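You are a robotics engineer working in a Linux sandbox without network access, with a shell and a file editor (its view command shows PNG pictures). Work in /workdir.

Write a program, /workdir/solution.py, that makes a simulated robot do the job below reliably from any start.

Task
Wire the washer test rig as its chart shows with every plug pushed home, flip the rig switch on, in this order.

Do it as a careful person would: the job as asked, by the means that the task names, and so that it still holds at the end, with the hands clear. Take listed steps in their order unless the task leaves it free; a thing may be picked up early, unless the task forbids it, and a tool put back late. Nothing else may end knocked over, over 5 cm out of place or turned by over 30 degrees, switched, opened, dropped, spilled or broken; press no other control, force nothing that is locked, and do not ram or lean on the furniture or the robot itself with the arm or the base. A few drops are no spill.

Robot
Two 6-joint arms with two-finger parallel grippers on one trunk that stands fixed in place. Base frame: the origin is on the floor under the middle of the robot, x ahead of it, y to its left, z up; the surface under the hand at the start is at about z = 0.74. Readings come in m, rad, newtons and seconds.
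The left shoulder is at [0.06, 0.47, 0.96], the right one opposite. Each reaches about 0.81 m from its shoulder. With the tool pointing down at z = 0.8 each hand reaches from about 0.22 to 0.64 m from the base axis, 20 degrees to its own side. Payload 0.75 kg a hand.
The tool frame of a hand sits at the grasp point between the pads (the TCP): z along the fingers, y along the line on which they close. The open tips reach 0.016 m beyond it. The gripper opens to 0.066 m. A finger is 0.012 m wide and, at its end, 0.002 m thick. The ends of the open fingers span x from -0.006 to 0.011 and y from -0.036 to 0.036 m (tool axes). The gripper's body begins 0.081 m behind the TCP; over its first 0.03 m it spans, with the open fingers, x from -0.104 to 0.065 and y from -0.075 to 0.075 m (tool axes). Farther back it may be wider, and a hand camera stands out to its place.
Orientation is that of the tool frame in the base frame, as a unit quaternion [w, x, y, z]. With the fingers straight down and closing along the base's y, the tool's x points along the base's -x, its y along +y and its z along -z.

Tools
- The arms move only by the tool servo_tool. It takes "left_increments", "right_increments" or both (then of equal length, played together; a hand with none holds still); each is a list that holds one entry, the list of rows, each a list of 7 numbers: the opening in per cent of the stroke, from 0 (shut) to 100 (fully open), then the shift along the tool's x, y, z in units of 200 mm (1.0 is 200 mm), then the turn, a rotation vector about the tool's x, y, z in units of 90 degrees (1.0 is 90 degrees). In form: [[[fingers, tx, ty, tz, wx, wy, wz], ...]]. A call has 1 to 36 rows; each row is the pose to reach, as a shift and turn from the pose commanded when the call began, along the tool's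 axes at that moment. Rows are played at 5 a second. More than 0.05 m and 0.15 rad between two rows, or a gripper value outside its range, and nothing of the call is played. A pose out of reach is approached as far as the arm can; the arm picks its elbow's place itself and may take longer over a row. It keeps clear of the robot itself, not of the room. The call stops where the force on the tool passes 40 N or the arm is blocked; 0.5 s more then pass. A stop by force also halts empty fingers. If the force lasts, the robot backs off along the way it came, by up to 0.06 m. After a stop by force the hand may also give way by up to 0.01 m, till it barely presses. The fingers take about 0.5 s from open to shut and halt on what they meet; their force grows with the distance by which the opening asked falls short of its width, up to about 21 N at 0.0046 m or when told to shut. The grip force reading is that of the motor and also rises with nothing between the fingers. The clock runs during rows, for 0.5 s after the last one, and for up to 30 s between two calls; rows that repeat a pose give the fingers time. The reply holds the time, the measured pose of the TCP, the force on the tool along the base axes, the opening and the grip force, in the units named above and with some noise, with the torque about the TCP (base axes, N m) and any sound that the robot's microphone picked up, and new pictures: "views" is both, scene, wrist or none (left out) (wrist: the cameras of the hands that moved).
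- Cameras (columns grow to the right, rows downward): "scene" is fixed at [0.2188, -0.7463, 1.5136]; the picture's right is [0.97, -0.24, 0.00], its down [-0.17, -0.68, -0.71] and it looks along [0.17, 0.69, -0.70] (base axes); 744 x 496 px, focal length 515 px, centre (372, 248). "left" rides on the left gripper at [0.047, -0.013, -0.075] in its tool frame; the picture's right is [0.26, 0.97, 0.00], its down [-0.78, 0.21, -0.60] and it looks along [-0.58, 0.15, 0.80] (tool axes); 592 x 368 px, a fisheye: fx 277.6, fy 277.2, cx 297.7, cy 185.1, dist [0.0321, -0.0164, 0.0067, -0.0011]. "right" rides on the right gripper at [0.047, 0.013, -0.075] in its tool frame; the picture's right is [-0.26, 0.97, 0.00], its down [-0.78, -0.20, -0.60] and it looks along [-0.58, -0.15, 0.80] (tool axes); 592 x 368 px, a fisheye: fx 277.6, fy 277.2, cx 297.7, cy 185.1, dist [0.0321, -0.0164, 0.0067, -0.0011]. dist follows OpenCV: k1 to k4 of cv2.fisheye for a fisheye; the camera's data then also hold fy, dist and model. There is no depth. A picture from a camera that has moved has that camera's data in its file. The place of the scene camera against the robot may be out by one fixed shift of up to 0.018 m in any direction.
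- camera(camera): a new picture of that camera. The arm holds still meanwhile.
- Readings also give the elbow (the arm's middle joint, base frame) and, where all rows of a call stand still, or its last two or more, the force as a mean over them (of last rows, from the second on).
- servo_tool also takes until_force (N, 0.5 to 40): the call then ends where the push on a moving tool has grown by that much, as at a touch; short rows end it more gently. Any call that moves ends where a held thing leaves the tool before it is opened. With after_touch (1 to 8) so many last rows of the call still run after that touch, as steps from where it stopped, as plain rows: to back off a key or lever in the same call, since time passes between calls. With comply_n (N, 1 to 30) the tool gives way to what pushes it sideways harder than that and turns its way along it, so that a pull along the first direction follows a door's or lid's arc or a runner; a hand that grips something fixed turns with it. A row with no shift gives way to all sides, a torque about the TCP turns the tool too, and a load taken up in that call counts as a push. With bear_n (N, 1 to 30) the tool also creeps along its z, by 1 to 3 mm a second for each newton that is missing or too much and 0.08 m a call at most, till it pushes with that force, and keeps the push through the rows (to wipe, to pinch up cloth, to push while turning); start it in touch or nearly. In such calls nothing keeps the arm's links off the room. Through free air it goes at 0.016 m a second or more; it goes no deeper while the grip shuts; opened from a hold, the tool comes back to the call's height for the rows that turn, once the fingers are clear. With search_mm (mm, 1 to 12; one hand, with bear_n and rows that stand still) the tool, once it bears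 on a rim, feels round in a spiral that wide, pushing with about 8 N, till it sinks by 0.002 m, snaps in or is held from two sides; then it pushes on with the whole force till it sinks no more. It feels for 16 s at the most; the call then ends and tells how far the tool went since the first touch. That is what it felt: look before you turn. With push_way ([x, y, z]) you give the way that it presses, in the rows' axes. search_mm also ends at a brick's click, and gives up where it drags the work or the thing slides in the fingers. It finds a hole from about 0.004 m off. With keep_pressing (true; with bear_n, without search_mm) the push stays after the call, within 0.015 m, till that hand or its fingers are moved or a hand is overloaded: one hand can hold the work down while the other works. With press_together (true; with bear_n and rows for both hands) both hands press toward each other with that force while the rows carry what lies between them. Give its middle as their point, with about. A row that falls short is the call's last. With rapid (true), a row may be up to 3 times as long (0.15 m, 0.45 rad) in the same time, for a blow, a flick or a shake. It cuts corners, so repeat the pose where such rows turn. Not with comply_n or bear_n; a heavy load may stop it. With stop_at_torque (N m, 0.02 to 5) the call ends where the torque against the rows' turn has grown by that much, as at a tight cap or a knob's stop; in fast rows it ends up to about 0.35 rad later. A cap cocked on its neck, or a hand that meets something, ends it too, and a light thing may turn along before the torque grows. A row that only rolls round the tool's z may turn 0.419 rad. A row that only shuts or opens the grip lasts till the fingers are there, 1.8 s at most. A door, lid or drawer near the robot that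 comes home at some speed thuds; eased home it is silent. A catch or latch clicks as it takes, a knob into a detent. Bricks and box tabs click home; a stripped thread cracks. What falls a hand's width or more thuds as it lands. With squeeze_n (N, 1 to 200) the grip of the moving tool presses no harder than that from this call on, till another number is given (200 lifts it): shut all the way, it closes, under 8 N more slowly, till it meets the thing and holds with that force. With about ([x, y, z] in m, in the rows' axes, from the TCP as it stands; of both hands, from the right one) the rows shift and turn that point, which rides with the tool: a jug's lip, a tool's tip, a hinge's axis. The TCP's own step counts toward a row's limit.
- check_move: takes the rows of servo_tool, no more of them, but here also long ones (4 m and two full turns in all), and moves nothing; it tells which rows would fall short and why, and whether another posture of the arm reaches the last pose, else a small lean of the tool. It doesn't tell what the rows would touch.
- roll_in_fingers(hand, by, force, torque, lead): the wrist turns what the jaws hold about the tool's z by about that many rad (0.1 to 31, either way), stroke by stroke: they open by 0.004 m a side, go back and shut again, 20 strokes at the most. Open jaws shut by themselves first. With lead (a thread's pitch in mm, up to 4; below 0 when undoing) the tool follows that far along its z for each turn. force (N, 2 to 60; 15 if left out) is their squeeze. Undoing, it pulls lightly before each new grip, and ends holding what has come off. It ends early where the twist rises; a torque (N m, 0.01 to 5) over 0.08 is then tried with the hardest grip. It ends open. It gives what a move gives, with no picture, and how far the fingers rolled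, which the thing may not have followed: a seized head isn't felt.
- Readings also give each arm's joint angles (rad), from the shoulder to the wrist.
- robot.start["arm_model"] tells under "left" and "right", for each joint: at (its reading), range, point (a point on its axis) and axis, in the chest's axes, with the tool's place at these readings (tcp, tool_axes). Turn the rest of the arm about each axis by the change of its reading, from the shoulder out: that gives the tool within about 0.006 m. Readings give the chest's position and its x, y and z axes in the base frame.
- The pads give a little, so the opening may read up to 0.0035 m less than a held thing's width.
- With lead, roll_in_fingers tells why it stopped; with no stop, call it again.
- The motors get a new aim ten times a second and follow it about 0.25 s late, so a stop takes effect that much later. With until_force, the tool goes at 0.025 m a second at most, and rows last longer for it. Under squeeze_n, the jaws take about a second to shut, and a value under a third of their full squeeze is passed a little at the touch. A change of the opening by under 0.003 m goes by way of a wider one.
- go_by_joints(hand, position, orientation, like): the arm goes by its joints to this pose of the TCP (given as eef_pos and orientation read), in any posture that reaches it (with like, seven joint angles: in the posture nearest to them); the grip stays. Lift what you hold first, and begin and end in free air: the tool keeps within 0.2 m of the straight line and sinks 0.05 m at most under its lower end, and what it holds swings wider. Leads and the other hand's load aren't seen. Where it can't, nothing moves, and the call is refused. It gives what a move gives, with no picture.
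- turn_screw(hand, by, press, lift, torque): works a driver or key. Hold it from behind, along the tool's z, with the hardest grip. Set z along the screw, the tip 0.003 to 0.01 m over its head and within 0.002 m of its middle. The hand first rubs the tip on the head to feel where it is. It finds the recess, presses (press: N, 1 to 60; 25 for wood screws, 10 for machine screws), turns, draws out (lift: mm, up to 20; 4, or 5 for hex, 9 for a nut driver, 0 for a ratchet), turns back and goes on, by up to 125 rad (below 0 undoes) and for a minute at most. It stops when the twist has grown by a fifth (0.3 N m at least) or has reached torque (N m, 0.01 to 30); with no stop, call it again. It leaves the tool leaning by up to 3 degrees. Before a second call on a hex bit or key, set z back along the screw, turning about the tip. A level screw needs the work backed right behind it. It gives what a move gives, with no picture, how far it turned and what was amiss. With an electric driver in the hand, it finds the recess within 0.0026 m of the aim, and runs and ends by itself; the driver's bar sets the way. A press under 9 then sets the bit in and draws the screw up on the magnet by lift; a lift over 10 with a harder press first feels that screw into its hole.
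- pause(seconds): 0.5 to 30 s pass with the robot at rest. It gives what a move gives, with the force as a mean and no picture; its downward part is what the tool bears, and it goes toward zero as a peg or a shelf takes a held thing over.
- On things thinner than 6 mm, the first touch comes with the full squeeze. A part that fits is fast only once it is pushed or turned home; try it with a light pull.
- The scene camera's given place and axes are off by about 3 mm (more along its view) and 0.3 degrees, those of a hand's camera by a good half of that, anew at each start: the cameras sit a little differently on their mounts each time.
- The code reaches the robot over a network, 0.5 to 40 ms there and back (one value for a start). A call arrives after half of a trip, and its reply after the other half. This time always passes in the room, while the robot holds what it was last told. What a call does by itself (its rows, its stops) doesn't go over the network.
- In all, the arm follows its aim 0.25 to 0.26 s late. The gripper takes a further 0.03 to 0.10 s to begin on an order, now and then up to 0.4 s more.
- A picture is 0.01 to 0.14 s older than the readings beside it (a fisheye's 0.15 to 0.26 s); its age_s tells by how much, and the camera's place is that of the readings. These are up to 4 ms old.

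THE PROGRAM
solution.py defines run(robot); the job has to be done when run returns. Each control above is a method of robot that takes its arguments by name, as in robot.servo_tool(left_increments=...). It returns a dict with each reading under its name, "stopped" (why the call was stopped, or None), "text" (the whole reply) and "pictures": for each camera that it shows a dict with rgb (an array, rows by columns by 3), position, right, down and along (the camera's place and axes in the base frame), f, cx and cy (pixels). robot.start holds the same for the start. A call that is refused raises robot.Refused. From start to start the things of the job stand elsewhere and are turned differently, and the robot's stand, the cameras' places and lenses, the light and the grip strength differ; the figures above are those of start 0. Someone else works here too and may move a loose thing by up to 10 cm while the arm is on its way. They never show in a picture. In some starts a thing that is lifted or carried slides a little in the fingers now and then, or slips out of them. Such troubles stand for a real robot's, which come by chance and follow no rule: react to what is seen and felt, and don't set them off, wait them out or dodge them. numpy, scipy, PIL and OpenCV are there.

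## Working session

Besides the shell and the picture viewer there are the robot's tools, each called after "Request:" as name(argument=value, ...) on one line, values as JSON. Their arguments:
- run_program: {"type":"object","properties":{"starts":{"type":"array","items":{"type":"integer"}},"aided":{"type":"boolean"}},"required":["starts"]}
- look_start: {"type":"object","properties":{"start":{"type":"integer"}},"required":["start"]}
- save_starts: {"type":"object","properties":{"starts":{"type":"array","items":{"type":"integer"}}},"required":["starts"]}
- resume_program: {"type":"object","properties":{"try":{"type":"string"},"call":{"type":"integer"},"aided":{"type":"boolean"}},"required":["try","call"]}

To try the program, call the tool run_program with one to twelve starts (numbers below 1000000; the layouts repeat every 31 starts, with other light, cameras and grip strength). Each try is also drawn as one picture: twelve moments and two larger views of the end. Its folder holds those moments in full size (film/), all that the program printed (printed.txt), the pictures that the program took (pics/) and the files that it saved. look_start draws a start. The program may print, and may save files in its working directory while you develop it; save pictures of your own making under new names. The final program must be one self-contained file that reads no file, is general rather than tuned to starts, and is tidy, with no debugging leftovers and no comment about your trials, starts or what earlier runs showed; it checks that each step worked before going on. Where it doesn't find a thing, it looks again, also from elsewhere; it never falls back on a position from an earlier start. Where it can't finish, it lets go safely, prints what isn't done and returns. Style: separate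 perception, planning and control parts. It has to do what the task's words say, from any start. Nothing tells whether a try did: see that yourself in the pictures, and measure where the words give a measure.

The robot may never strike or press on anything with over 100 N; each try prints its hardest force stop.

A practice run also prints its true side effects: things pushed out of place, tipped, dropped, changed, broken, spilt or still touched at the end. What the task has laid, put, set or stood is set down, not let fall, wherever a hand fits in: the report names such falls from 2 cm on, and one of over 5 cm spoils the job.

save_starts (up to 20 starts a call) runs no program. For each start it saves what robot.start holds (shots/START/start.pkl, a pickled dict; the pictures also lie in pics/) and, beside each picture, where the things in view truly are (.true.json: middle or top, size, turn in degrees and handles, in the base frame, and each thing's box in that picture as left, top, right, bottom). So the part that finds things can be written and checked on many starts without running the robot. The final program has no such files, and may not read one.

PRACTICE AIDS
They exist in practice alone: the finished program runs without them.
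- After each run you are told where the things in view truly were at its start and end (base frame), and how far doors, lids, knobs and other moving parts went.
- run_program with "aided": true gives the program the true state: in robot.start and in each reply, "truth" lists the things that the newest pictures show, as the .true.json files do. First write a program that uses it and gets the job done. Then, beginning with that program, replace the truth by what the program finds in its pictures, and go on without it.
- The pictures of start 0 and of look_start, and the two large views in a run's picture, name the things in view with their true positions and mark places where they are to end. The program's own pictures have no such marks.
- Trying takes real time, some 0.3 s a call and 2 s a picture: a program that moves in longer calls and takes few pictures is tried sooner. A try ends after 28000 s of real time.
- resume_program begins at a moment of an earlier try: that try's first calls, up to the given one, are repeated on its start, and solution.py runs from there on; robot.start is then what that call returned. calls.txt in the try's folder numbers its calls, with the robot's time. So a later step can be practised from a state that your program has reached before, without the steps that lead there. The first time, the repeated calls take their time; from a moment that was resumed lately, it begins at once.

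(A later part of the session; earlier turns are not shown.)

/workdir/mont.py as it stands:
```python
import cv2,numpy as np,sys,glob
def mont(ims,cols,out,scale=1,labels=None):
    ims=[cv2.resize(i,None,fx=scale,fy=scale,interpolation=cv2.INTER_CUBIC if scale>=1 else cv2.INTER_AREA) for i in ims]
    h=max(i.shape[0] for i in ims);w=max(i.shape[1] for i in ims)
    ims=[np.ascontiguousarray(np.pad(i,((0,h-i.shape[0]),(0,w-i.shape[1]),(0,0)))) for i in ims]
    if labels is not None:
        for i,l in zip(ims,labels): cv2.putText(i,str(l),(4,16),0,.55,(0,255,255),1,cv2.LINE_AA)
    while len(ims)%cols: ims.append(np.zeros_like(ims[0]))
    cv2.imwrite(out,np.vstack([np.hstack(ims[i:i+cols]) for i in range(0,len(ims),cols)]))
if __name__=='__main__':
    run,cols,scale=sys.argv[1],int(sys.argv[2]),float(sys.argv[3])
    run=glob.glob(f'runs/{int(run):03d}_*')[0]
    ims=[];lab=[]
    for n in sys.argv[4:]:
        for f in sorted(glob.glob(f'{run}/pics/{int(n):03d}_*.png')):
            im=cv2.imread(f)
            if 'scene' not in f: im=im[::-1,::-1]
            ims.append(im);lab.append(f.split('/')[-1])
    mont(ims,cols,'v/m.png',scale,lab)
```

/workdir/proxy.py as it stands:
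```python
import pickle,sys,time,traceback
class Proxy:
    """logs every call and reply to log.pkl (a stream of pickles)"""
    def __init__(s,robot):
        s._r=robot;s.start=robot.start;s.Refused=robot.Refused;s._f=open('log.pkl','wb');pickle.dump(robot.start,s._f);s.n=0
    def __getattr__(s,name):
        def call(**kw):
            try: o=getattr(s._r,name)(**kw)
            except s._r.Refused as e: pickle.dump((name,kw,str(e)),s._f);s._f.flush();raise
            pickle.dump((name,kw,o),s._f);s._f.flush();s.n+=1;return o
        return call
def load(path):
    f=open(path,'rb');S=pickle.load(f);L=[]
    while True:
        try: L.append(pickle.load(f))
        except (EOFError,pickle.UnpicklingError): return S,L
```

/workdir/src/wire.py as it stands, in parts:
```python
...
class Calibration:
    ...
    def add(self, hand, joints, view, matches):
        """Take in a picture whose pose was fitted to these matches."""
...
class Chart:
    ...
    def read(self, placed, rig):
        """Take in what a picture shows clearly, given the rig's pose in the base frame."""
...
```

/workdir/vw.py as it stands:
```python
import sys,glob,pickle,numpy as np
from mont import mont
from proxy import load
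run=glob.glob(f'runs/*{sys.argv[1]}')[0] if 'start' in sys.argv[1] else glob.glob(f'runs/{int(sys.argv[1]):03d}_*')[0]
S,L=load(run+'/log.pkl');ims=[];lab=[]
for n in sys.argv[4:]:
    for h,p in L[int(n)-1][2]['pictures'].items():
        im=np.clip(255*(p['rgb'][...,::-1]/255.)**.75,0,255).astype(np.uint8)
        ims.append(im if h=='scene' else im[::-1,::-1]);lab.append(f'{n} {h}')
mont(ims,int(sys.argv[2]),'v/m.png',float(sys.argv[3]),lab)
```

View /workdir/v/m.png

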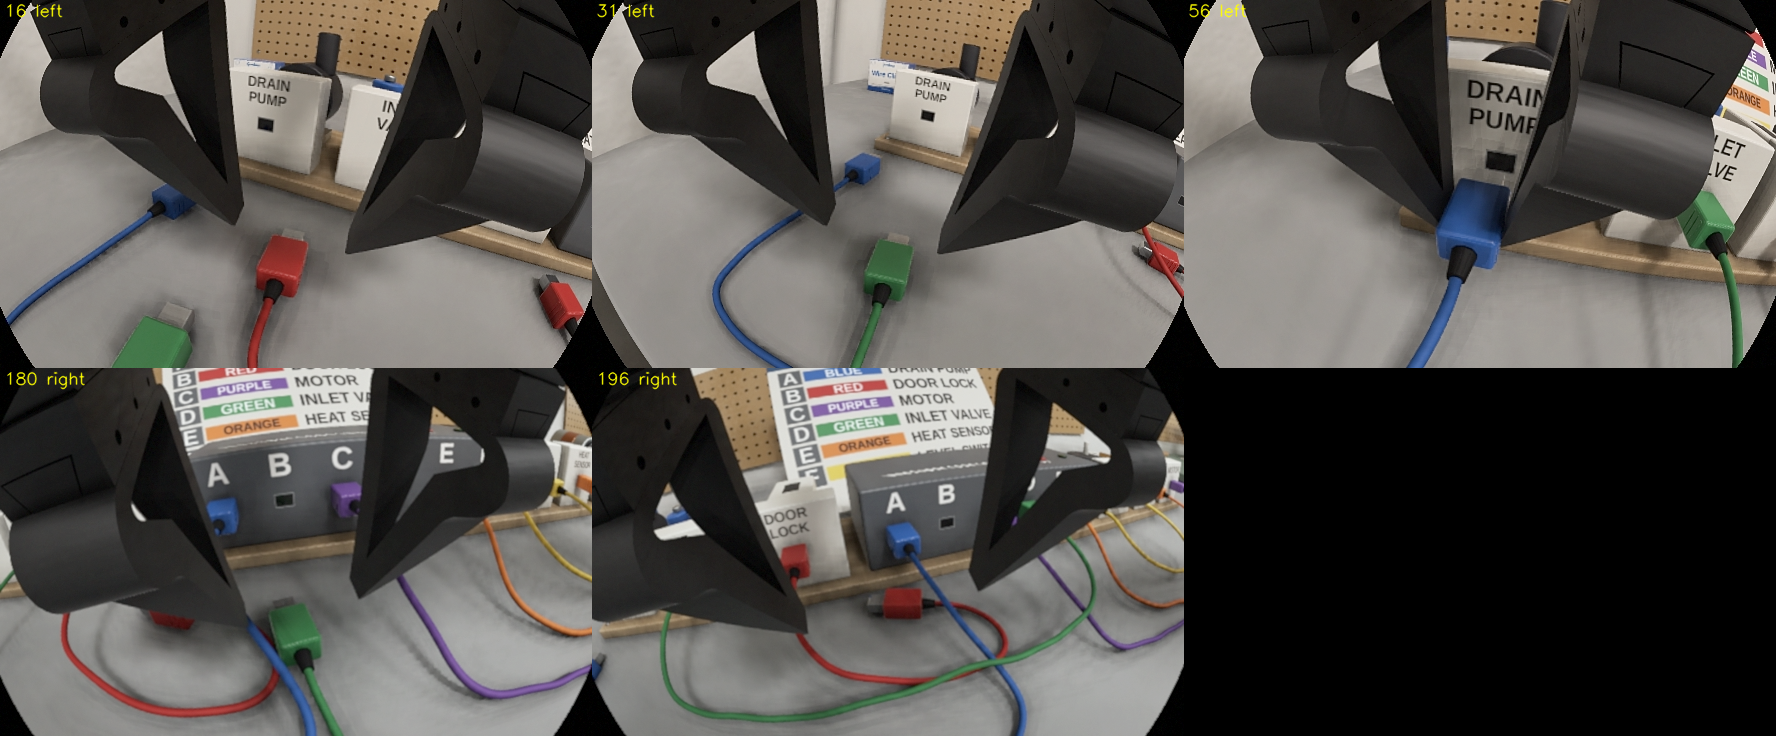

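```bash
cd /workdir; grep -E "wire|plan|TROU" runs/014_start64/log.txt | cut -c1-90 | head -36; awk '$1>=54 && $1<=60 || $1>=204 && $1<=210' runs/014_start64/log.txt; python3 vw.py 014_start64 3 1 55 56 206 230 264 265
```

```text
  23   82  143 wire RED DOOR LOCK [-86.1 335.2   7.4] 6.5
  24   86  146   plan left 1.6 20 0 12 [-14. 195.  46.]
  37  106  164 wire BLUE A [-121.8   49.1    7.3] -0.022
  38  109  167   plan left 0.050 25 0 0 [-14. 110.  46.]
  52  130  187 wire RED B [-63.1 141.6   7.5] 67.7
  53  133  190   plan left 0.328 30 0 0 [-14.  66.  46.]
  60  144  205 TROUBLE the fingers didn't get hold of the RED plug
  60  144  205 wire GREEN INLET VALVE [-85.7 383.9   6.2] -87.5
  61  148  210   plan left 2.1 15 0.004 12 [-14. 295.  46.]
  73  169  900 wire BLUE DRAIN PUMP [-133.9  448.5    6.9] 7.6
  74  172  904   plan left 4.9 15 0.004 24 [-14. 395.  46.]
  92  206  946 wire ORANGE HEAT SENSOR [-110.9 -382.8    8.2] 6.5
  94  212  952   plan right 1.0 15 0.004 0 [ -14. -295.   46.]
 106  235  977 wire YELLOW LEVEL SWITCH [ -65.  -335.3    7.3] 15.7
 107  238  980   plan right 0.438 20 0 0 [ -14. -195.   46.]
 122  277 1408 wire PURPLE C [-110.1  -36.1    7.6] 0.751
 124  315 1423   plan left 0.050 25 0 0 [-14.  22.  46.]
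 139  341 1451 wire YELLOW F [-108.8  -92.8    7.9] -15.9
 141  349 1456   plan right 0.080 25 0 0 [ -14. -110.   46.]
 162  384 1497 wire ORANGE E [-118.3  -56.6    7.9] -20.9
 163  387 1500   plan right 2.2 35 0 12 [-14. -66.  46.]
 184  422 1534 wire PURPLE MOTOR [-100.1 -436.9    7.1] -21.0
 185  426 1537   plan right 0.449 20 0 0 [ -14. -395.   46.]
 201  453 1564 wire RED B [-60.5 141.1   7.2] 66.3
 203  459 1567   plan left 0.479 30 0 0 [-14.  66.  46.]
 210  473 1586 TROUBLE the fingers didn't get hold of the RED plug
 210  473 1586 wire GREEN D [-55.5  90.    7.2] 7.1
 211  476 1589   plan left 0.520 30 0 0 [-14. -22.  46.]
 228  505 1624 wire RED B [-38.6 112.9   7.7] 64.4
 229  507 1627   plan left 3.9 45 0.004 -12 [-14.  66.  46.]
 246  537 1656 TROUBLE the RED plug lies otherwise than it seemed
 246  537 1656 wire RED B [-33.8 113.5   8. ] 64.9
 247  541 1661   plan left 5.4 45 0.004 -24 [-14.  66.  46.]
 264  570 1699 TROUBLE the RED plug lies otherwise than it seemed
 264  570 1699 wire RED B [-27.6 126.6   8.1] 70.4
 265  574 1705 TROUBLE no hand can take the RED plug
  54  137  194   seen [-63.5 141.3   7.6] 67.2 fit 0.892 up 1.000 marks 10
  54  137  194   room [19.  1.]
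  55  138  196    near [2.4 0.1 4. ]
  57  140  200    near [ 0.4 -1.9 -0.1]
  58  142  202   down [ 0.1 -3.5  6. ] [ 0.3 -3.2  6. ]
  58  142  202   shut 29.5
  60  144  205 TROUBLE the fingers didn't get hold of the RED plug
  60  144  205 order cost 0.679
  60  144  205 wire GREEN INLET VALVE [-85.7 383.9   6.2] -87.5
 204  463 1571   seen [-61.8 139.2   7.7] 66.3 fit 0.840 up 1.000 marks 7
 204  463 1571   room [19.  2.]
 205  465 1575    near [ 1.9 -0.9  2.3]
 207  468 1580    near [-1.3 -0.   0.1]
 208  469 1582   down [-0.3 -4.8  4.4] [-0.1 -5.2  8.2]
 208  469 1582   shut 29.3
 210  473 1586 TROUBLE the fingers didn't get hold of the RED plug
 210  473 1586 order cost 0.709
 210  473 1586 wire GREEN D [-55.5  90.    7.2] 7.1
```

View /workdir/v/m.png

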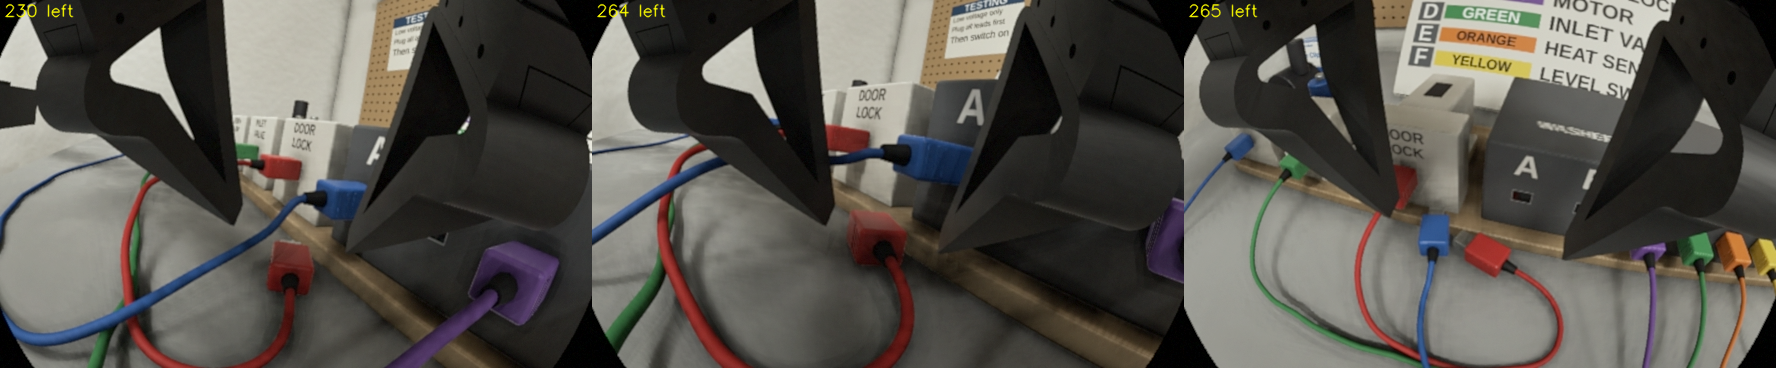

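```bash
cd /workdir; cat t6.py | head -30; cat t5.py
```

```text
import sys;sys.path.insert(0,'src')
import pickle,json,glob,numpy as np
rg=pickle.load(open('rigs0.pkl','rb'))
for i in range(31):
    x0,y0=(rg[i,'left'][0]+rg[i,'right'][0])[:2]/2;P={}
    for f in glob.glob(f'shots/{i}/pics/*.true.json'):
        for t in json.load(open(f))['things']:
            if t['name'].endswith('plug'):
                P[t['name'][0],round((t['centre'][1]-y0)*1000)]=(round((t['centre'][0]-x0)*1000),round((t['yaw']+90+180)%360-180))
    print(i,'%.2f %5.2f'%(x0,y0),' '.join(f'{c}{y}/{x}/{a}' for (c,y),(x,a) in sorted(P.items(),key=lambda e:-e[0][1])))
import sys;sys.path.insert(0,'src')
from wire import *;import wire
import pickle,time,json,glob
rg=pickle.load(open('rigs0.pkl','rb'))
print(rg[0,'left'])
CH=dict(A=('BLUE',.395),B=('RED',.195),C=('PURPLE',-.395),D=('GREEN',.295),E=('ORANGE',-.295),F=('YELLOW',-.195))
for i in range(31):
    class R: start=pickle.load(open(f'shots/{i}/start.pkl','rb'))
    W=Wirer(R);x0,y0=(rg[i,'left'][0]+rg[i,'right'][0])[:2]/2;W.calibration.values[:2]=x0,y0
    for l,(c,y) in CH.items(): W.sockets+=[Socket(l,CONTROLLER_SOCKETS[l],c),Socket(c[0].lower(),y,c)]
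    for f in glob.glob(f'shots/{i}/pics/*.true.json'):
        for t in json.load(open(f))['things']:
            if t['name'].endswith('plug'):
                c=t['name'].split()[0].upper();p=Plug(c,pose([t['centre'][0]-x0,t['centre'][1]-y0,.008],[0,0,np.radians(t["yaw"]+90)]))
                if not nearest(W.eyes.loose[c],p.at,.01): W.eyes.loose[c].append(p)
    out="";t=time.time();sd=-1;wire.log=lambda *a:C.append(a[1]);C=[]
    while pairs:=pair_up(W.sockets,W.eyes.loose):
        p,s=next_pair(pairs,W.sockets,sd);pl=plan_move(W.arms,p,s.home,solids_of(W.sockets))
        out+=f' {s.name}:'+('NONE' if pl is None else f'{pl.arm.hand[0]}{pl.tilt}'+('b' if pl.setback else '')+(f'/{pl.swivel}' if pl.swivel else '')+(f'({pl.cost:.0f})' if pl.cost>1.5 else ''))
        if pl is None:
            r=plan_relay(W.arms,p,s,solids_of(W.sockets),[]);out+='' if r is None else f'>{r.arm.hand[0]}{r.cost:.0f}'
        s.filled=True;W.eyes.forget(p);sd=pl.arm.side if pl else sd
    print(i,'%.2f %.2f'%(x0,y0),"%.2f"%C[0],out,'%.0fs'%(time.time()-t))
```

```bash
cd /workdir; python3 t6.py; cat > an26.py <<'E'
import sys,glob,re,json,pickle,numpy as np
rg=pickle.load(open('rigs0.pkl','rb'))
rows=[]
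for d in sorted(sum([glob.glob(f'runs/{int(a):03d}_*') for a in sys.argv[1:]],[])):
    i=int(d.split('start')[1])%31;x0,y0=(rg[i,'left'][0]+rg[i,'right'][0])[:2]/2;P={}
    for f in glob.glob(f'shots/{i}/pics/*.true.json'):
        for t in json.load(open(f))['things']:
            if t['name'].endswith('plug'):
                P.setdefault(t['name'].split()[0].upper(),set()).add((round((t['centre'][0]-x0)*1000),round((t['centre'][1]-y0)*1000),round((t['yaw']+90+180)%360-180)))
    L=open(d+'/log.txt').read().splitlines();seen={}
    for k,l in enumerate(L):
        b=l[15:].strip()
        if b.startswith('wire') and k+1<len(L) and 'seen' in L[k+1]:
            w=b.split('[')[0].split();n=[round(float(x)) for x in re.findall(r'-?\d+\.?\d*',L[k+1][15:])]
            seen.setdefault(w[1],{}).setdefault(' '.join(w[2:]),(n[0],n[1],n[3]))
    for c,s in seen.items():
        if len(s)==2 and c in P and len(P[c])==2:
            (n1,p1),(n2,p2)=s.items();ini=sorted(P[c],key=lambda p:abs(p[1]))
            q=ini[0] if len(n2)==1 else ini[1]
            rows.append(f'{c:7s}{"inner" if len(n1)==1 else "outer"} {str(p1):18s} other {str(q):18s}-> {str(p2):18s}{d[5:]}')
print('\n'.join(sorted(rows)))
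E
python3 an26.py 12 13 14
```

```text
0 0.54 -0.01 b447/-73/-10 g397/-133/10 r341/-132/15 r168/-85/15 g111/-81/10 b52/-139/-10 o-89/-65/2 y-153/-85/-4 y-325/-90/0 o-379/-56/-1
1 0.54 -0.00 b447/-62/-13 g399/-72/-5 r354/-91/-2 r174/-98/-2 g110/-95/-5 b58/-152/-13 o-104/-139/4 y-154/-110/11 y-331/-75/11 o-394/-120/4
2 0.53  0.04 b461/-128/6 g391/-84/6 r347/-80/6 r169/-61/6 g102/-51/6 b62/-116/0 o-81/-139/7 y-148/-106/15 y-322/-60/15 o-369/-105/7
3 0.49 -0.06 b461/-96/2 g390/-90/-7 r343/-149/20 r174/-89/20 g102/-127/-6 b62/-85/2 o-93/-115/9 y-140/-82/-11 y-316/-116/-11 o-380/-70/9
4 0.54  0.04 b436/-76/-1 g376/-141/-7 r368/-63/-21 r201/-128/-21 g93/-187/-9 b36/-82/-1 o-85/-57/-9 y-146/-54/-2 y-326/-59/-2 o-372/-104/-9
5 0.49  0.05 b438/-117/1 g367/-70/2 r343/-147/6 r164/-129/6 g77/-61/2 b38/-107/1 y-57/-160/0 o-104/-119/9 y-237/-158/0 o-390/-75/6
6 0.54  0.05 b427/-206/11 g367/-121/-3 r282/-92/11 r105/-59/11 g77/-135/-3 b34/-132/6 o-108/-60/-4 y-173/-92/-20 y-340/-131/-13 o-394/-107/-6
7 0.48 -0.05 b432/-75/-3 g387/-121/8 r324/-59/-7 r145/-83/-7 g99/-82/8 b33/-95/-3 o-79/-100/-4 y-139/-91/2 y-319/-85/2 o-373/-115/-2
8 0.49 -0.05 b423/-55/-1 g373/-94/2 r314/-71/-8 r135/-95/-8 g85/-112/0 b24/-68/-3 o-73/-81/3 y-156/-70/-25 y-325/-153/-31 o-362/-68/3
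9 0.54 -0.09 b412/-70/-1 g344/-162/13 r324/-89/10 r146/-59/10 g62/-90/9 b12/-76/-6 o-105/-123/-2 y-159/-84/3 y-338/-76/3 o-388/-123/0
10 0.53 -0.10 b446/-140/7 g380/-126/8 r370/-48/-8 r192/-73/-8 g92/-87/8 b47/-107/3 o-4/-182/25 y-68/-162/5 y-246/-163/6 o-267/-59/28
11 0.49 -0.04 b421/-91/5 g352/-181/4 r289/-98/2 r110/-91/2 g63/-160/5 b22/-54/5 o-114/-56/1 y-120/-144/3 y-300/-132/3 o-404/-52/1
12 0.55  0.10 b396/-166/2 g380/-76/-1 r291/-97/-17 r123/-145/-13 g90/-70/1 b-2/-175/-4 o-73/-122/3 y-134/-80/0 y-314/-78/0 o-363/-103/4
13 0.54  0.04 b439/-188/5 r376/-55/1 g374/-189/8 r196/-51/1 g87/-149/8 b42/-157/1 o-74/-189/15 y-127/-84/-20 y-296/-145/-20 o-355/-114/15
14 0.48 -0.06 b443/-79/-9 g394/-77/-21 r324/-102/16 r151/-51/16 g124/-176/-24 b48/-141/-12 o-73/-85/-22 y-148/-59/-8 y-326/-84/-8 o-349/-175/-22
15 0.54 -0.05 b438/-161/8 g382/-149/-2 r325/-65/-23 r159/-135/-23 g92/-160/-2 b42/-113/3 o-93/-143/8 y-161/-164/31 y-316/-72/31 o-381/-106/6
16 0.54  0.04 b431/-91/-7 g370/-119/2 r324/-109/8 r146/-84/8 g80/-109/2 b34/-138/-7 o-85/-127/10 y-158/-88/-20 y-329/-146/-19 o-371/-77/9
17 0.53 -0.01 b425/-138/0 g370/-166/10 r306/-70/5 r126/-55/5 g84/-117/10 b26/-156/-5 o-93/-133/13 y-147/-124/-3 y-307/-126/11 o-370/-65/11
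18 0.50 -0.14 b517/-102/0 g466/-109/0 r412/-130/10 r232/-121/10 g178/-132/-5 b117/-100/0 o3/-145/16 y-91/-97/-32 y-242/-173/-23 o-277/-69/16
19 0.54 -0.06 b409/-231/22 g396/-140/-7 r235/-111/16 g108/-176/-7 r61/-63/16 b10/-173/6 o-73/-116/4 y-134/-86/-19 y-304/-144/-19 o-365/-122/4
20 0.54  0.05 b407/-161/13 g375/-74/-18 r267/-72/4 g99/-163/-18 r87/-60/4 b16/-75/13 o-94/-90/0 y-172/-135/25 y-332/-70/32 o-383/-109/-5
21 0.54 -0.01 b442/-177/10 g382/-69/0 r329/-157/5 r150/-142/5 g92/-71/0 b49/-99/11 o-89/-105/2 y-151/-95/-10 y-328/-127/-10 o-377/-124/-3
22 0.55 -0.03 b404/-221/14 g350/-151/0 r280/-88/-8 r102/-114/-8 g60/-152/0 b13/-136/7 o-118/-123/-10 y-169/-87/-7 y-348/-108/-7 o-405/-91/-9
23 0.55  0.10 b450/-77/-1 g381/-95/-4 r315/-76/-15 r141/-122/-15 g91/-116/-4 b50/-86/-1 o-89/-87/3 y-138/-160/2 y-318/-154/2 o-379/-72/3
24 0.50 -0.04 b412/-73/-6 r352/-71/-21 g344/-182/18 r184/-134/-21 g67/-92/18 b14/-115/-6 o-105/-85/-9 y-158/-142/16 y-332/-94/16 o-391/-131/-9
25 0.48 -0.05 b433/-74/2 g346/-151/2 r278/-97/13 r102/-58/13 g56/-142/2 b33/-63/2 o-90/-128/3 y-137/-101/13 y-313/-62/13 o-380/-117/2
26 0.54  0.10 b436/-112/5 g356/-147/-7 r348/-68/-26 r186/-147/-26 g65/-155/-8 b37/-77/5 o-95/-101/8 y-149/-99/-17 y-322/-128/-14 o-382/-80/9
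27 0.49 -0.05 b452/-145/5 g393/-110/-4 r329/-71/-26 r168/-151/-26 g104/-129/-4 b53/-129/-1 o-86/-140/2 y-156/-68/-4 y-335/-81/-4 o-376/-130/2
28 0.49  0.01 b418/-112/1 g356/-188/7 r286/-102/-2 r107/-107/-2 g68/-170/5 b20/-148/-7 o-93/-147/4 y-151/-99/6 y-330/-79/6 o-382/-125/4
29 0.49 -0.05 b436/-98/-4 g373/-148/16 r323/-75/4 r143/-61/4 g94/-70/16 b37/-127/-4 o-111/-174/18 y-167/-82/-8 y-345/-109/-8 o-363/-42/24
30 0.49 -0.05 b438/-59/-1 g368/-140/10 r305/-73/-14 r130/-116/-14 g89/-77/8 b39/-80/-1 o-91/-104/2 y-152/-101/-11 y-328/-136/-11 o-381/-93/2
BLUE   inner (-122, 49, 0)      other (-128, 461, 6)    -> (-134, 448, 8)    014_start64
BLUE   inner (-169, 0, -3)      other (-166, 396, 2)    -> (-160, 398, 4)    014_start74
BLUE   inner (-68, 24, -2)      other (-55, 423, -1)    -> (-56, 423, -1)    014_start70
BLUE   inner (-86, 53, 2)       other (-96, 461, 2)     -> (-98, 453, 1)     012_start3
BLUE   outer (-117, 437, 2)     other (-107, 38, 1)     -> (-108, 38, 1)     013_start36
BLUE   outer (-149, 446, 7)     other (-107, 47, 3)     -> (-116, 48, 3)     013_start41
BLUE   outer (-159, 439, 8)     other (-113, 42, 3)     -> (-110, 43, 3)     014_start77
BLUE   outer (-191, 427, 6)     other (-157, 42, 1)     -> (-160, 30, 2)     014_start75
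BLUE   outer (-67, 451, -1)     other (-86, 50, -1)     -> (-75, 51, -1)     013_start54
BLUE   outer (-72, 423, 0)      other (-76, 12, -6)     -> (-78, 23, -6)     014_start71
BLUE   outer (-77, 425, 0)      other (-82, 36, -1)     -> (-83, 26, -1)     013_start35
BLUE   outer (-82, 429, -2)     other (-95, 33, -3)     -> (-103, 30, -2)    014_start69
BLUE   outer (-95, 428, 5)      other (-54, 22, 5)      -> (-58, 30, 5)      014_start73
GREEN  inner (-106, 92, -3)     other (-95, 381, -4)    -> (-153, 310, 45)   013_start54
GREEN  inner (-89, 96, 6)       other (-121, 387, 8)    -> (-133, 334, 52)   014_start69
GREEN  outer (-134, 380, 7)     other (-87, 92, 8)      -> (-95, 90, 11)     013_start41
GREEN  outer (-135, 386, 10)    other (-81, 111, 10)    -> (-83, 99, 19)     014_start62
GREEN  outer (-142, 366, -6)    other (-187, 93, -9)    -> (-188, 83, -7)    013_start35
GREEN  outer (-146, 383, -1)    other (-160, 92, -2)    -> (-156, 92, 2)     014_start77
GREEN  outer (-164, 354, 13)    other (-90, 62, 9)      -> (-92, 72, 7)      014_start71
GREEN  outer (-185, 360, 4)     other (-160, 63, 5)     -> (-145, 82, 3)     014_start73
GREEN  outer (-70, 367, 2)      other (-61, 77, 2)      -> (-61, 77, 3)      013_start36
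GREEN  outer (-70, 382, 0)      other (-70, 90, 1)      -> (-64, 90, 17)     014_start74
GREEN  outer (-90, 377, 7)      other (-51, 102, 6)     -> (-56, 89, 8)      014_start64
GREEN  outer (-91, 382, -6)     other (-127, 102, -6)   -> (-128, 94, -6)    012_start3
GREEN  outer (-95, 373, 3)      other (-112, 85, 0)     -> (-113, 79, 3)     014_start70
ORANGE inner (-120, -105, 8)    other (-75, -390, 6)    -> (-76, -388, -15)  013_start36
ORANGE inner (-125, -95, -2)    other (-123, -388, 0)   -> (-125, -370, -35) 014_start71
ORANGE inner (-141, -93, 7)     other (-106, -381, 6)   -> (-104, -378, -9)  014_start77
ORANGE inner (-193, -87, 14)    other (-114, -355, 15)  -> (-118, -363, -7)  014_start75
ORANGE outer (-105, -382, -10)  other (-57, -85, -9)    -> (-50, -80, -34)   013_start35
ORANGE outer (-110, -383, 6)    other (-139, -81, 7)    -> (-102, -43, -13)  014_start64
ORANGE outer (-123, -377, -2)   other (-100, -79, -4)   -> (-108, -80, -13)  014_start69
ORANGE outer (-56, -396, 0)     other (-56, -114, 1)    -> (-59, -102, -35)  014_start73
ORANGE outer (-59, -366, 15)    other (-145, 3, 16)     -> (-134, -86, 12)   014_start80
ORANGE outer (-61, -379, 2)     other (-87, -89, 3)     -> (-76, -87, -14)   013_start54
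ORANGE outer (-67, -267, 28)    other (-182, -4, 25)    -> (-190, -4, 32)    013_start41
ORANGE outer (-68, -363, 2)     other (-81, -73, 3)     -> (-82, -73, 2)     014_start70
ORANGE outer (-72, -388, 9)     other (-115, -93, 9)    -> (-116, -94, -1)   012_start3
ORANGE outer (-96, -362, 4)     other (-122, -73, 3)    -> (-116, -71, 2)    014_start74
RED    inner (-129, 191, -21)   other (-63, 368, -21)   -> (-105, 269, 37)   013_start35
RED    inner (-55, 184, 2)      other (-55, 376, 1)     -> (-104, 272, 39)   014_start75
RED    inner (-82, 193, -7)     other (-48, 370, -8)    -> (-119, 290, 9)    013_start41
RED    outer (-102, 297, 3)     other (-91, 110, 2)     -> (-95, 113, 37)    014_start73
RED    outer (-118, 321, 13)    other (-121, 232, 10)   -> (-93, 89, 21)     014_start80
RED    outer (-134, 331, 14)    other (-85, 168, 15)    -> (-82, 137, 59)    014_start62
RED    outer (-148, 343, 6)     other (-129, 164, 6)    -> (-84, 63, 14)     013_start36
RED    outer (-150, 334, 18)    other (-89, 174, 20)    -> (-65, 99, 41)     012_start3
RED    outer (-63, 326, -23)    other (-135, 159, -23)  -> (-118, 122, 22)   014_start77
RED    outer (-65, 316, -14)    other (-122, 141, -15)  -> (-114, 72, 2)     013_start54
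RED    outer (-67, 321, -6)     other (-83, 145, -7)    -> (-59, 88, 41)     014_start69
RED    outer (-71, 314, -7)     other (-95, 135, -8)    -> (-94, 121, 41)    014_start70
RED    outer (-86, 334, 7)      other (-61, 169, 6)     -> (-63, 142, 67)    014_start64
RED    outer (-90, 294, -17)    other (-145, 123, -13)  -> (-131, 107, 34)   014_start74
RED    outer (-91, 334, 9)      other (-59, 146, 10)    -> (-42, 121, 68)    014_start71
RED    outer (-94, 283, 11)     other (-59, 105, 11)    -> (-51, 91, 46)     014_start68
YELLOW inner (-162, -161, 31)   other (-72, -316, 31)   -> (-70, -305, -22)  014_start77
YELLOW inner (-70, -173, -71)   other (-173, -242, -23) -> (-126, -271, -20) 014_start80
YELLOW outer (-118, -325, -12)  other (-82, -140, -11)  -> (-66, -104, -44)  012_start3
YELLOW outer (-135, -292, 4)    other (-144, -120, 3)   -> (-149, -114, -33) 014_start73
YELLOW outer (-139, -237, 15)   other (-162, -68, 5)    -> (-168, -65, 28)   013_start41
YELLOW outer (-144, -317, 2)    other (-160, -138, 2)   -> (-135, -105, -10) 013_start54
YELLOW outer (-153, -324, -30)  other (-70, -156, -25)  -> (-47, -117, -61)  014_start70
YELLOW outer (-159, -238, 0)    other (-160, -57, 0)    -> (-155, -42, 35)   013_start36
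YELLOW outer (-61, -336, -1)    other (-54, -146, -2)   -> (-56, -136, -65)  013_start35
YELLOW outer (-65, -336, 15)    other (-106, -148, 15)  -> (-107, -94, -14)  014_start64
YELLOW outer (-72, -313, 1)     other (-80, -134, 0)    -> (-75, -126, -49)  014_start74
YELLOW outer (-78, -328, 2)     other (-84, -159, 3)    -> (-52, -109, -57)  014_start71
YELLOW outer (-93, -322, 1)     other (-91, -139, 2)    -> (-94, -128, -52)  014_start69
```

```bash
cd /workdir; cat > an27.py <<'E'
import sys,glob,re,numpy as np
for d in sorted(sum([glob.glob(f'runs/{int(a):03d}_*') for a in sys.argv[1:]],[])):
    out={'left':'','right':''};arm=None;prev=''
    for l in open(d+'/log.txt').read().splitlines():
        b=l[15:].strip();w=b.split()
        if not w: continue
        n=[float(x) for x in re.findall(r'-?\d+\.?\d*',b)]
        if w[0]=='wire': nm=b.split('[')[0].split();nm=nm[2] if len(nm[2])==1 else nm[1][0].lower()
        if w[0]=='plan': arm=w[1]
        if w[0]=='near': near=n
        if w[0]=='feed' and prev!='feed': out[arm]+=f' {nm}({near[1]:.1f},{near[2]:.1f})'+('>' if n[0]>4 else 'X')+f'{n[1]:.1f},{n[2]:.1f}'
        prev=w[0]
    for a in out: print(d[10:],a[0],out[a])
E
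python3 an27.py 13 14
```

```text
tart35 l  g(-0.6,0.1)>-0.5,-0.9 B(-0.1,-0.0)>-0.2,0.4 D(-0.5,0.8)>-0.8,0.5 r(0.3,0.5)>-0.3,-0.2 b(0.7,-0.9)>-0.1,-0.5 A(-0.6,-0.3)>-0.8,-1.1 C(-0.0,-0.1)X-1.7,-1.2 C(0.5,-1.1)>-1.1,0.6 E(0.1,-0.9)>-0.6,0.0
tart35 r  o(1.0,-0.4)>-0.0,-0.3 y(-0.5,-0.2)>-0.3,-0.1 F(0.1,0.0)>-0.3,0.1 p(-0.6,0.5)>-0.2,-0.3
tart36 l  r(0.7,-0.1)>-0.4,-0.8 g(0.2,-0.8)>-0.2,-0.9 b(-0.8,-0.4)>0.0,-0.0 A(-0.3,-0.2)>-0.7,0.1 D(0.6,-1.0)>-0.4,-0.1 B(-0.3,-1.0)>-0.5,0.1 C(1.1,0.2)>-1.1,-0.0
tart36 r  y(-0.3,0.5)>0.5,0.1 E(0.2,0.3)>1.0,0.8 F(-0.0,-0.6)>0.6,0.0 o(-0.6,0.4)>0.5,0.2 p(-1.1,-1.1)>0.4,0.1
tart41 l  r(-0.1,0.3)>-0.6,-0.3 b(0.2,-0.9)X-1.2,-3.2 A(-0.4,0.6)>-1.6,-0.1 g(0.5,0.1)>-0.8,-0.7
tart41 r  o(-0.6,-0.4)>-0.0,-0.2 y(0.5,0.1)>0.0,-0.3 F(0.8,-0.4)>-0.4,-0.3 p(-0.1,-0.5)>-0.3,-0.8 C(0.9,0.9)>0.6,0.5 E(-0.9,-0.5)>0.1,-0.1 D(-0.0,0.5)>0.4,-0.1 B(0.6,-0.5)X0.7,-1.5
tart54 l  D(-0.0,-0.7)>-0.5,0.6 r(-0.3,0.1)>-0.5,0.2 b(0.3,0.2)>-0.5,0.1 A(-1.1,0.6)>-0.3,0.2 B(-0.2,-0.5)>-0.8,-0.1 g(0.5,-1.2)>-0.4,-0.6 C(-0.2,0.7)>-1.2,0.8 E(-0.8,0.1)>-0.9,0.1
tart54 r  y(0.1,-0.4)>-0.2,0.1 o(-0.5,0.9)>0.3,0.0 F(0.2,-1.1)>0.6,-0.1 p(0.7,-0.3)>-0.0,0.1
tart62 l  r(-0.4,0.7)>-0.5,0.3 g(-0.8,-0.6)>-0.6,-0.5 B(0.1,-0.2)>-0.8,-0.0 b(-0.3,0.4)>0.1,-0.6
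tart62 r  y(0.3,-1.0)>0.0,-0.1 o(-0.2,-1.1)>0.4,-0.1
tart63 l  C(0.5,0.8)>-0.8,0.5 r(-0.6,0.6)>-0.5,-0.3
tart63 r  y(-0.3,0.9)>-0.0,0.5 o(-0.6,0.1)>-0.3,-0.6
tart64 l  r(-0.4,0.4)>-0.0,-0.1 A(0.7,0.9)>-0.5,0.2 g(-0.0,-0.9)>-0.9,-0.9 b(0.7,0.2)>-0.2,-0.8 C(-0.8,0.0)>-0.6,0.9 D(0.8,0.4)>-0.5,0.0
tart64 r  o(-0.4,-0.3)>-0.1,-0.4 y(0.1,-0.4)>0.4,0.3 F(0.1,0.5)X1.3,-1.7 F(-0.0,-0.1)>0.7,0.7 E(0.4,1.2)X2.2,-3.0 E(0.3,0.3)>1.0,0.1 p(0.5,0.5)>0.2,0.3
tart68 l  D(0.3,0.7)>-0.8,0.2 r(0.4,-0.6)>-0.2,-0.8
tart68 r  o(0.0,0.1)>-0.1,-0.5
tart69 l  r(0.6,-0.7)>-0.1,-0.3 b(-0.7,0.2)>-0.1,-0.4 A(-0.1,-0.2)>-0.5,-0.4 B(0.7,-0.1)>-0.5,-0.1 g(0.5,0.6)>-0.5,-0.8
tart69 r  y(-0.1,1.0)>0.1,0.1 o(0.1,0.2)>0.1,-0.3 D(-0.9,-0.6)>0.1,-0.1 F(0.5,0.3)>0.3,-0.0 p(-0.1,-0.1)>-0.6,-0.7 C(0.4,0.2)X1.2,-1.9 C(0.1,-0.9)X0.6,-0.2 E(-0.9,-1.0)>0.0,0.4
tart70 l  r(-0.1,-0.5)>-0.0,-0.2 g(-0.2,0.4)>-0.5,-0.5 A(0.7,-0.2)>-0.9,0.3 b(-0.8,-1.2)>-0.2,-0.7 B(0.9,0.8)>-0.8,0.1
tart70 r  y(-0.4,-0.4)>-0.1,0.2 o(-0.1,-0.2)>-0.4,-0.6 p(0.8,0.4)>-0.5,-0.6 C(-0.9,-0.4)>0.5,0.1 E(0.4,0.0)>0.5,-0.0 F(-0.0,0.6)X2.7,-5.8 F(-0.8,0.6)>-0.3,0.1 D(0.3,-0.0)>0.6,-0.2
tart71 l  r(0.2,1.0)>-0.4,-0.4 g(0.1,0.1)>-0.7,0.0 b(0.6,0.6)X1.0,-5.6 b(-0.9,-0.5)>-0.2,-0.9
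tart71 r  A(-0.1,-0.4)>-0.0,-0.2 E(0.2,-0.4)X3.2,-3.2 E(1.2,1.2)>0.4,0.1 y(1.0,0.2)>-0.2,-0.1 o(0.1,0.8)>-0.4,-0.7 F(1.0,0.9)X2.4,-4.8 F(0.9,0.2)X2.3,-4.5 F(-0.8,-0.5)X0.6,-0.6 p(-0.3,0.2)>-0.4,0.1 C(0.0,1.2)>0.4,0.1 D(-0.1,0.4)>0.5,-0.4
tart73 l  r(0.7,0.1)>-0.8,0.2 B(-1.0,-0.1)>-0.8,0.3 g(-0.6,0.2)>-0.3,0.2 b(0.8,-0.4)>0.0,0.0 A(0.2,-0.2)>-0.8,0.3
tart73 r  y(1.2,0.4)>-0.1,-0.1 F(0.5,0.3)>0.0,0.4 o(-0.4,1.1)>-0.3,-0.4 p(0.1,0.8)>-1.2,-1.0 C(0.2,-0.9)>0.8,-0.4 E(0.5,-0.8)>0.5,-0.4 D(-0.7,-0.3)>0.2,-0.3
tart74 l  r(-1.1,-0.8)>-0.3,-0.4 B(0.2,-0.2)>-0.6,0.1 g(0.9,0.4)>-0.2,0.2 A(0.2,-0.3)>-0.5,0.2 b(-0.9,-0.5)>0.0,-0.2 F(-0.1,1.0)>-1.2,0.4 C(0.9,0.7)>-0.9,0.3 E(-0.8,-0.9)>-0.4,0.1 D(-0.2,-0.8)>-1.0,-0.0
tart74 r  y(-0.9,-0.9)>0.8,-0.4 o(0.3,0.5)>0.4,-0.1 p(-0.5,-0.6)>0.3,-0.9
tart75 l  B(0.1,-0.1)>-0.9,0.2 g(-0.1,1.0)>-0.2,-0.7 r(-1.1,0.1)>-0.4,-0.4 A(-0.4,0.7)>-0.6,0.3
tart75 r  E(0.3,0.3)>-0.0,-0.3
tart77 l  r(-0.7,-0.2)>-0.7,-0.3 g(0.4,-0.4)>-0.8,-0.6 b(0.4,0.2)>-0.2,0.2 A(-0.2,0.8)>-1.0,0.2 B(0.0,0.9)>-1.3,0.4
tart77 r  F(-0.2,-0.7)>0.1,0.2 E(0.3,-0.4)>0.1,0.5 y(-1.2,0.1)>-0.0,-0.0 o(-0.7,-0.1)>-0.4,-0.3 p(-0.1,-0.1)>-0.6,-0.8 C(0.0,-0.5)>0.9,-0.5 D(0.1,0.5)>0.2,-0.8
tart80 l  r(-0.0,-0.2)>-0.4,-0.6 b(-0.4,0.4)>0.0,-1.2 B(0.1,0.9)>-0.7,-0.0
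tart80 r  o(-0.3,-0.3)>-0.2,-0.4 E(0.0,0.5)>0.7,0.3 F(-0.2,0.9)>0.6,0.3 y(-0.0,0.4)>-0.1,0.1 p(-0.0,-1.3)>0.3,-0.3 D(0.8,-0.5)>0.8,-0.7
```

```bash
cd /workdir; grep -h chart runs/014_start{64,69,70,73}/log.txt | cut -c1-50 | tr '\n' ';'; python3 - <<'E'
from mont import mont
from proxy import load
import numpy as np
ims=[];lab=[]
for r,ns in (('64',(4,11)),('69',(11,15)),('70',(4,15)),('73',(4,11,16))):
    S,L=load(f'runs/014_start{r}/log.pkl')
    for n in ns:
        for h,p in L[n-1][2]['pictures'].items(): ims.append(p['rgb'][::-1,::-1,::-1]);lab.append(f'{r} {n} {h}')
mont(ims,3,'v/m.png',1,lab)
E
```

```text
   4   12   25 chart 0 0 0.000;  11   35   69 chart 0 0 0.000;  15   48   87 chart 2 6 0.036;  16   52   94 chart 2 6 0.036;  17   56  106 chart 2 6 0.036;  18   60  113 chart 2 6 0.036;  19   64  121 chart 2 6 0.036;  21   74  132 chart 3 6 0.036;  22   78  138 chart 3 6 0.036;  23   82  143 chart 6 6 0.037;   4   12   33 chart 6 3 -0.160;  11   34   70 chart 6 3 -0.160;  15   46   86 chart 6 3 -0.160;  16   50   92 chart 6 3 -0.160;  17   53  101 chart 6 6 -0.164;   4   12   17 chart 0 0 0.000;  11   33   47 chart 0 0 0.000;  15   48   65 chart 0 0 0.000;  16   52   78 chart 0 0 0.000;  17   56   95 chart 6 6 0.023;   4   12   16 chart 0 0 0.000;  11   33   51 chart 0 0 0.000;  15   47   68 chart 0 0 0.000;  16   51   81 chart 0 0 0.000;  17   55   95 chart 6 6 0.011;
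```

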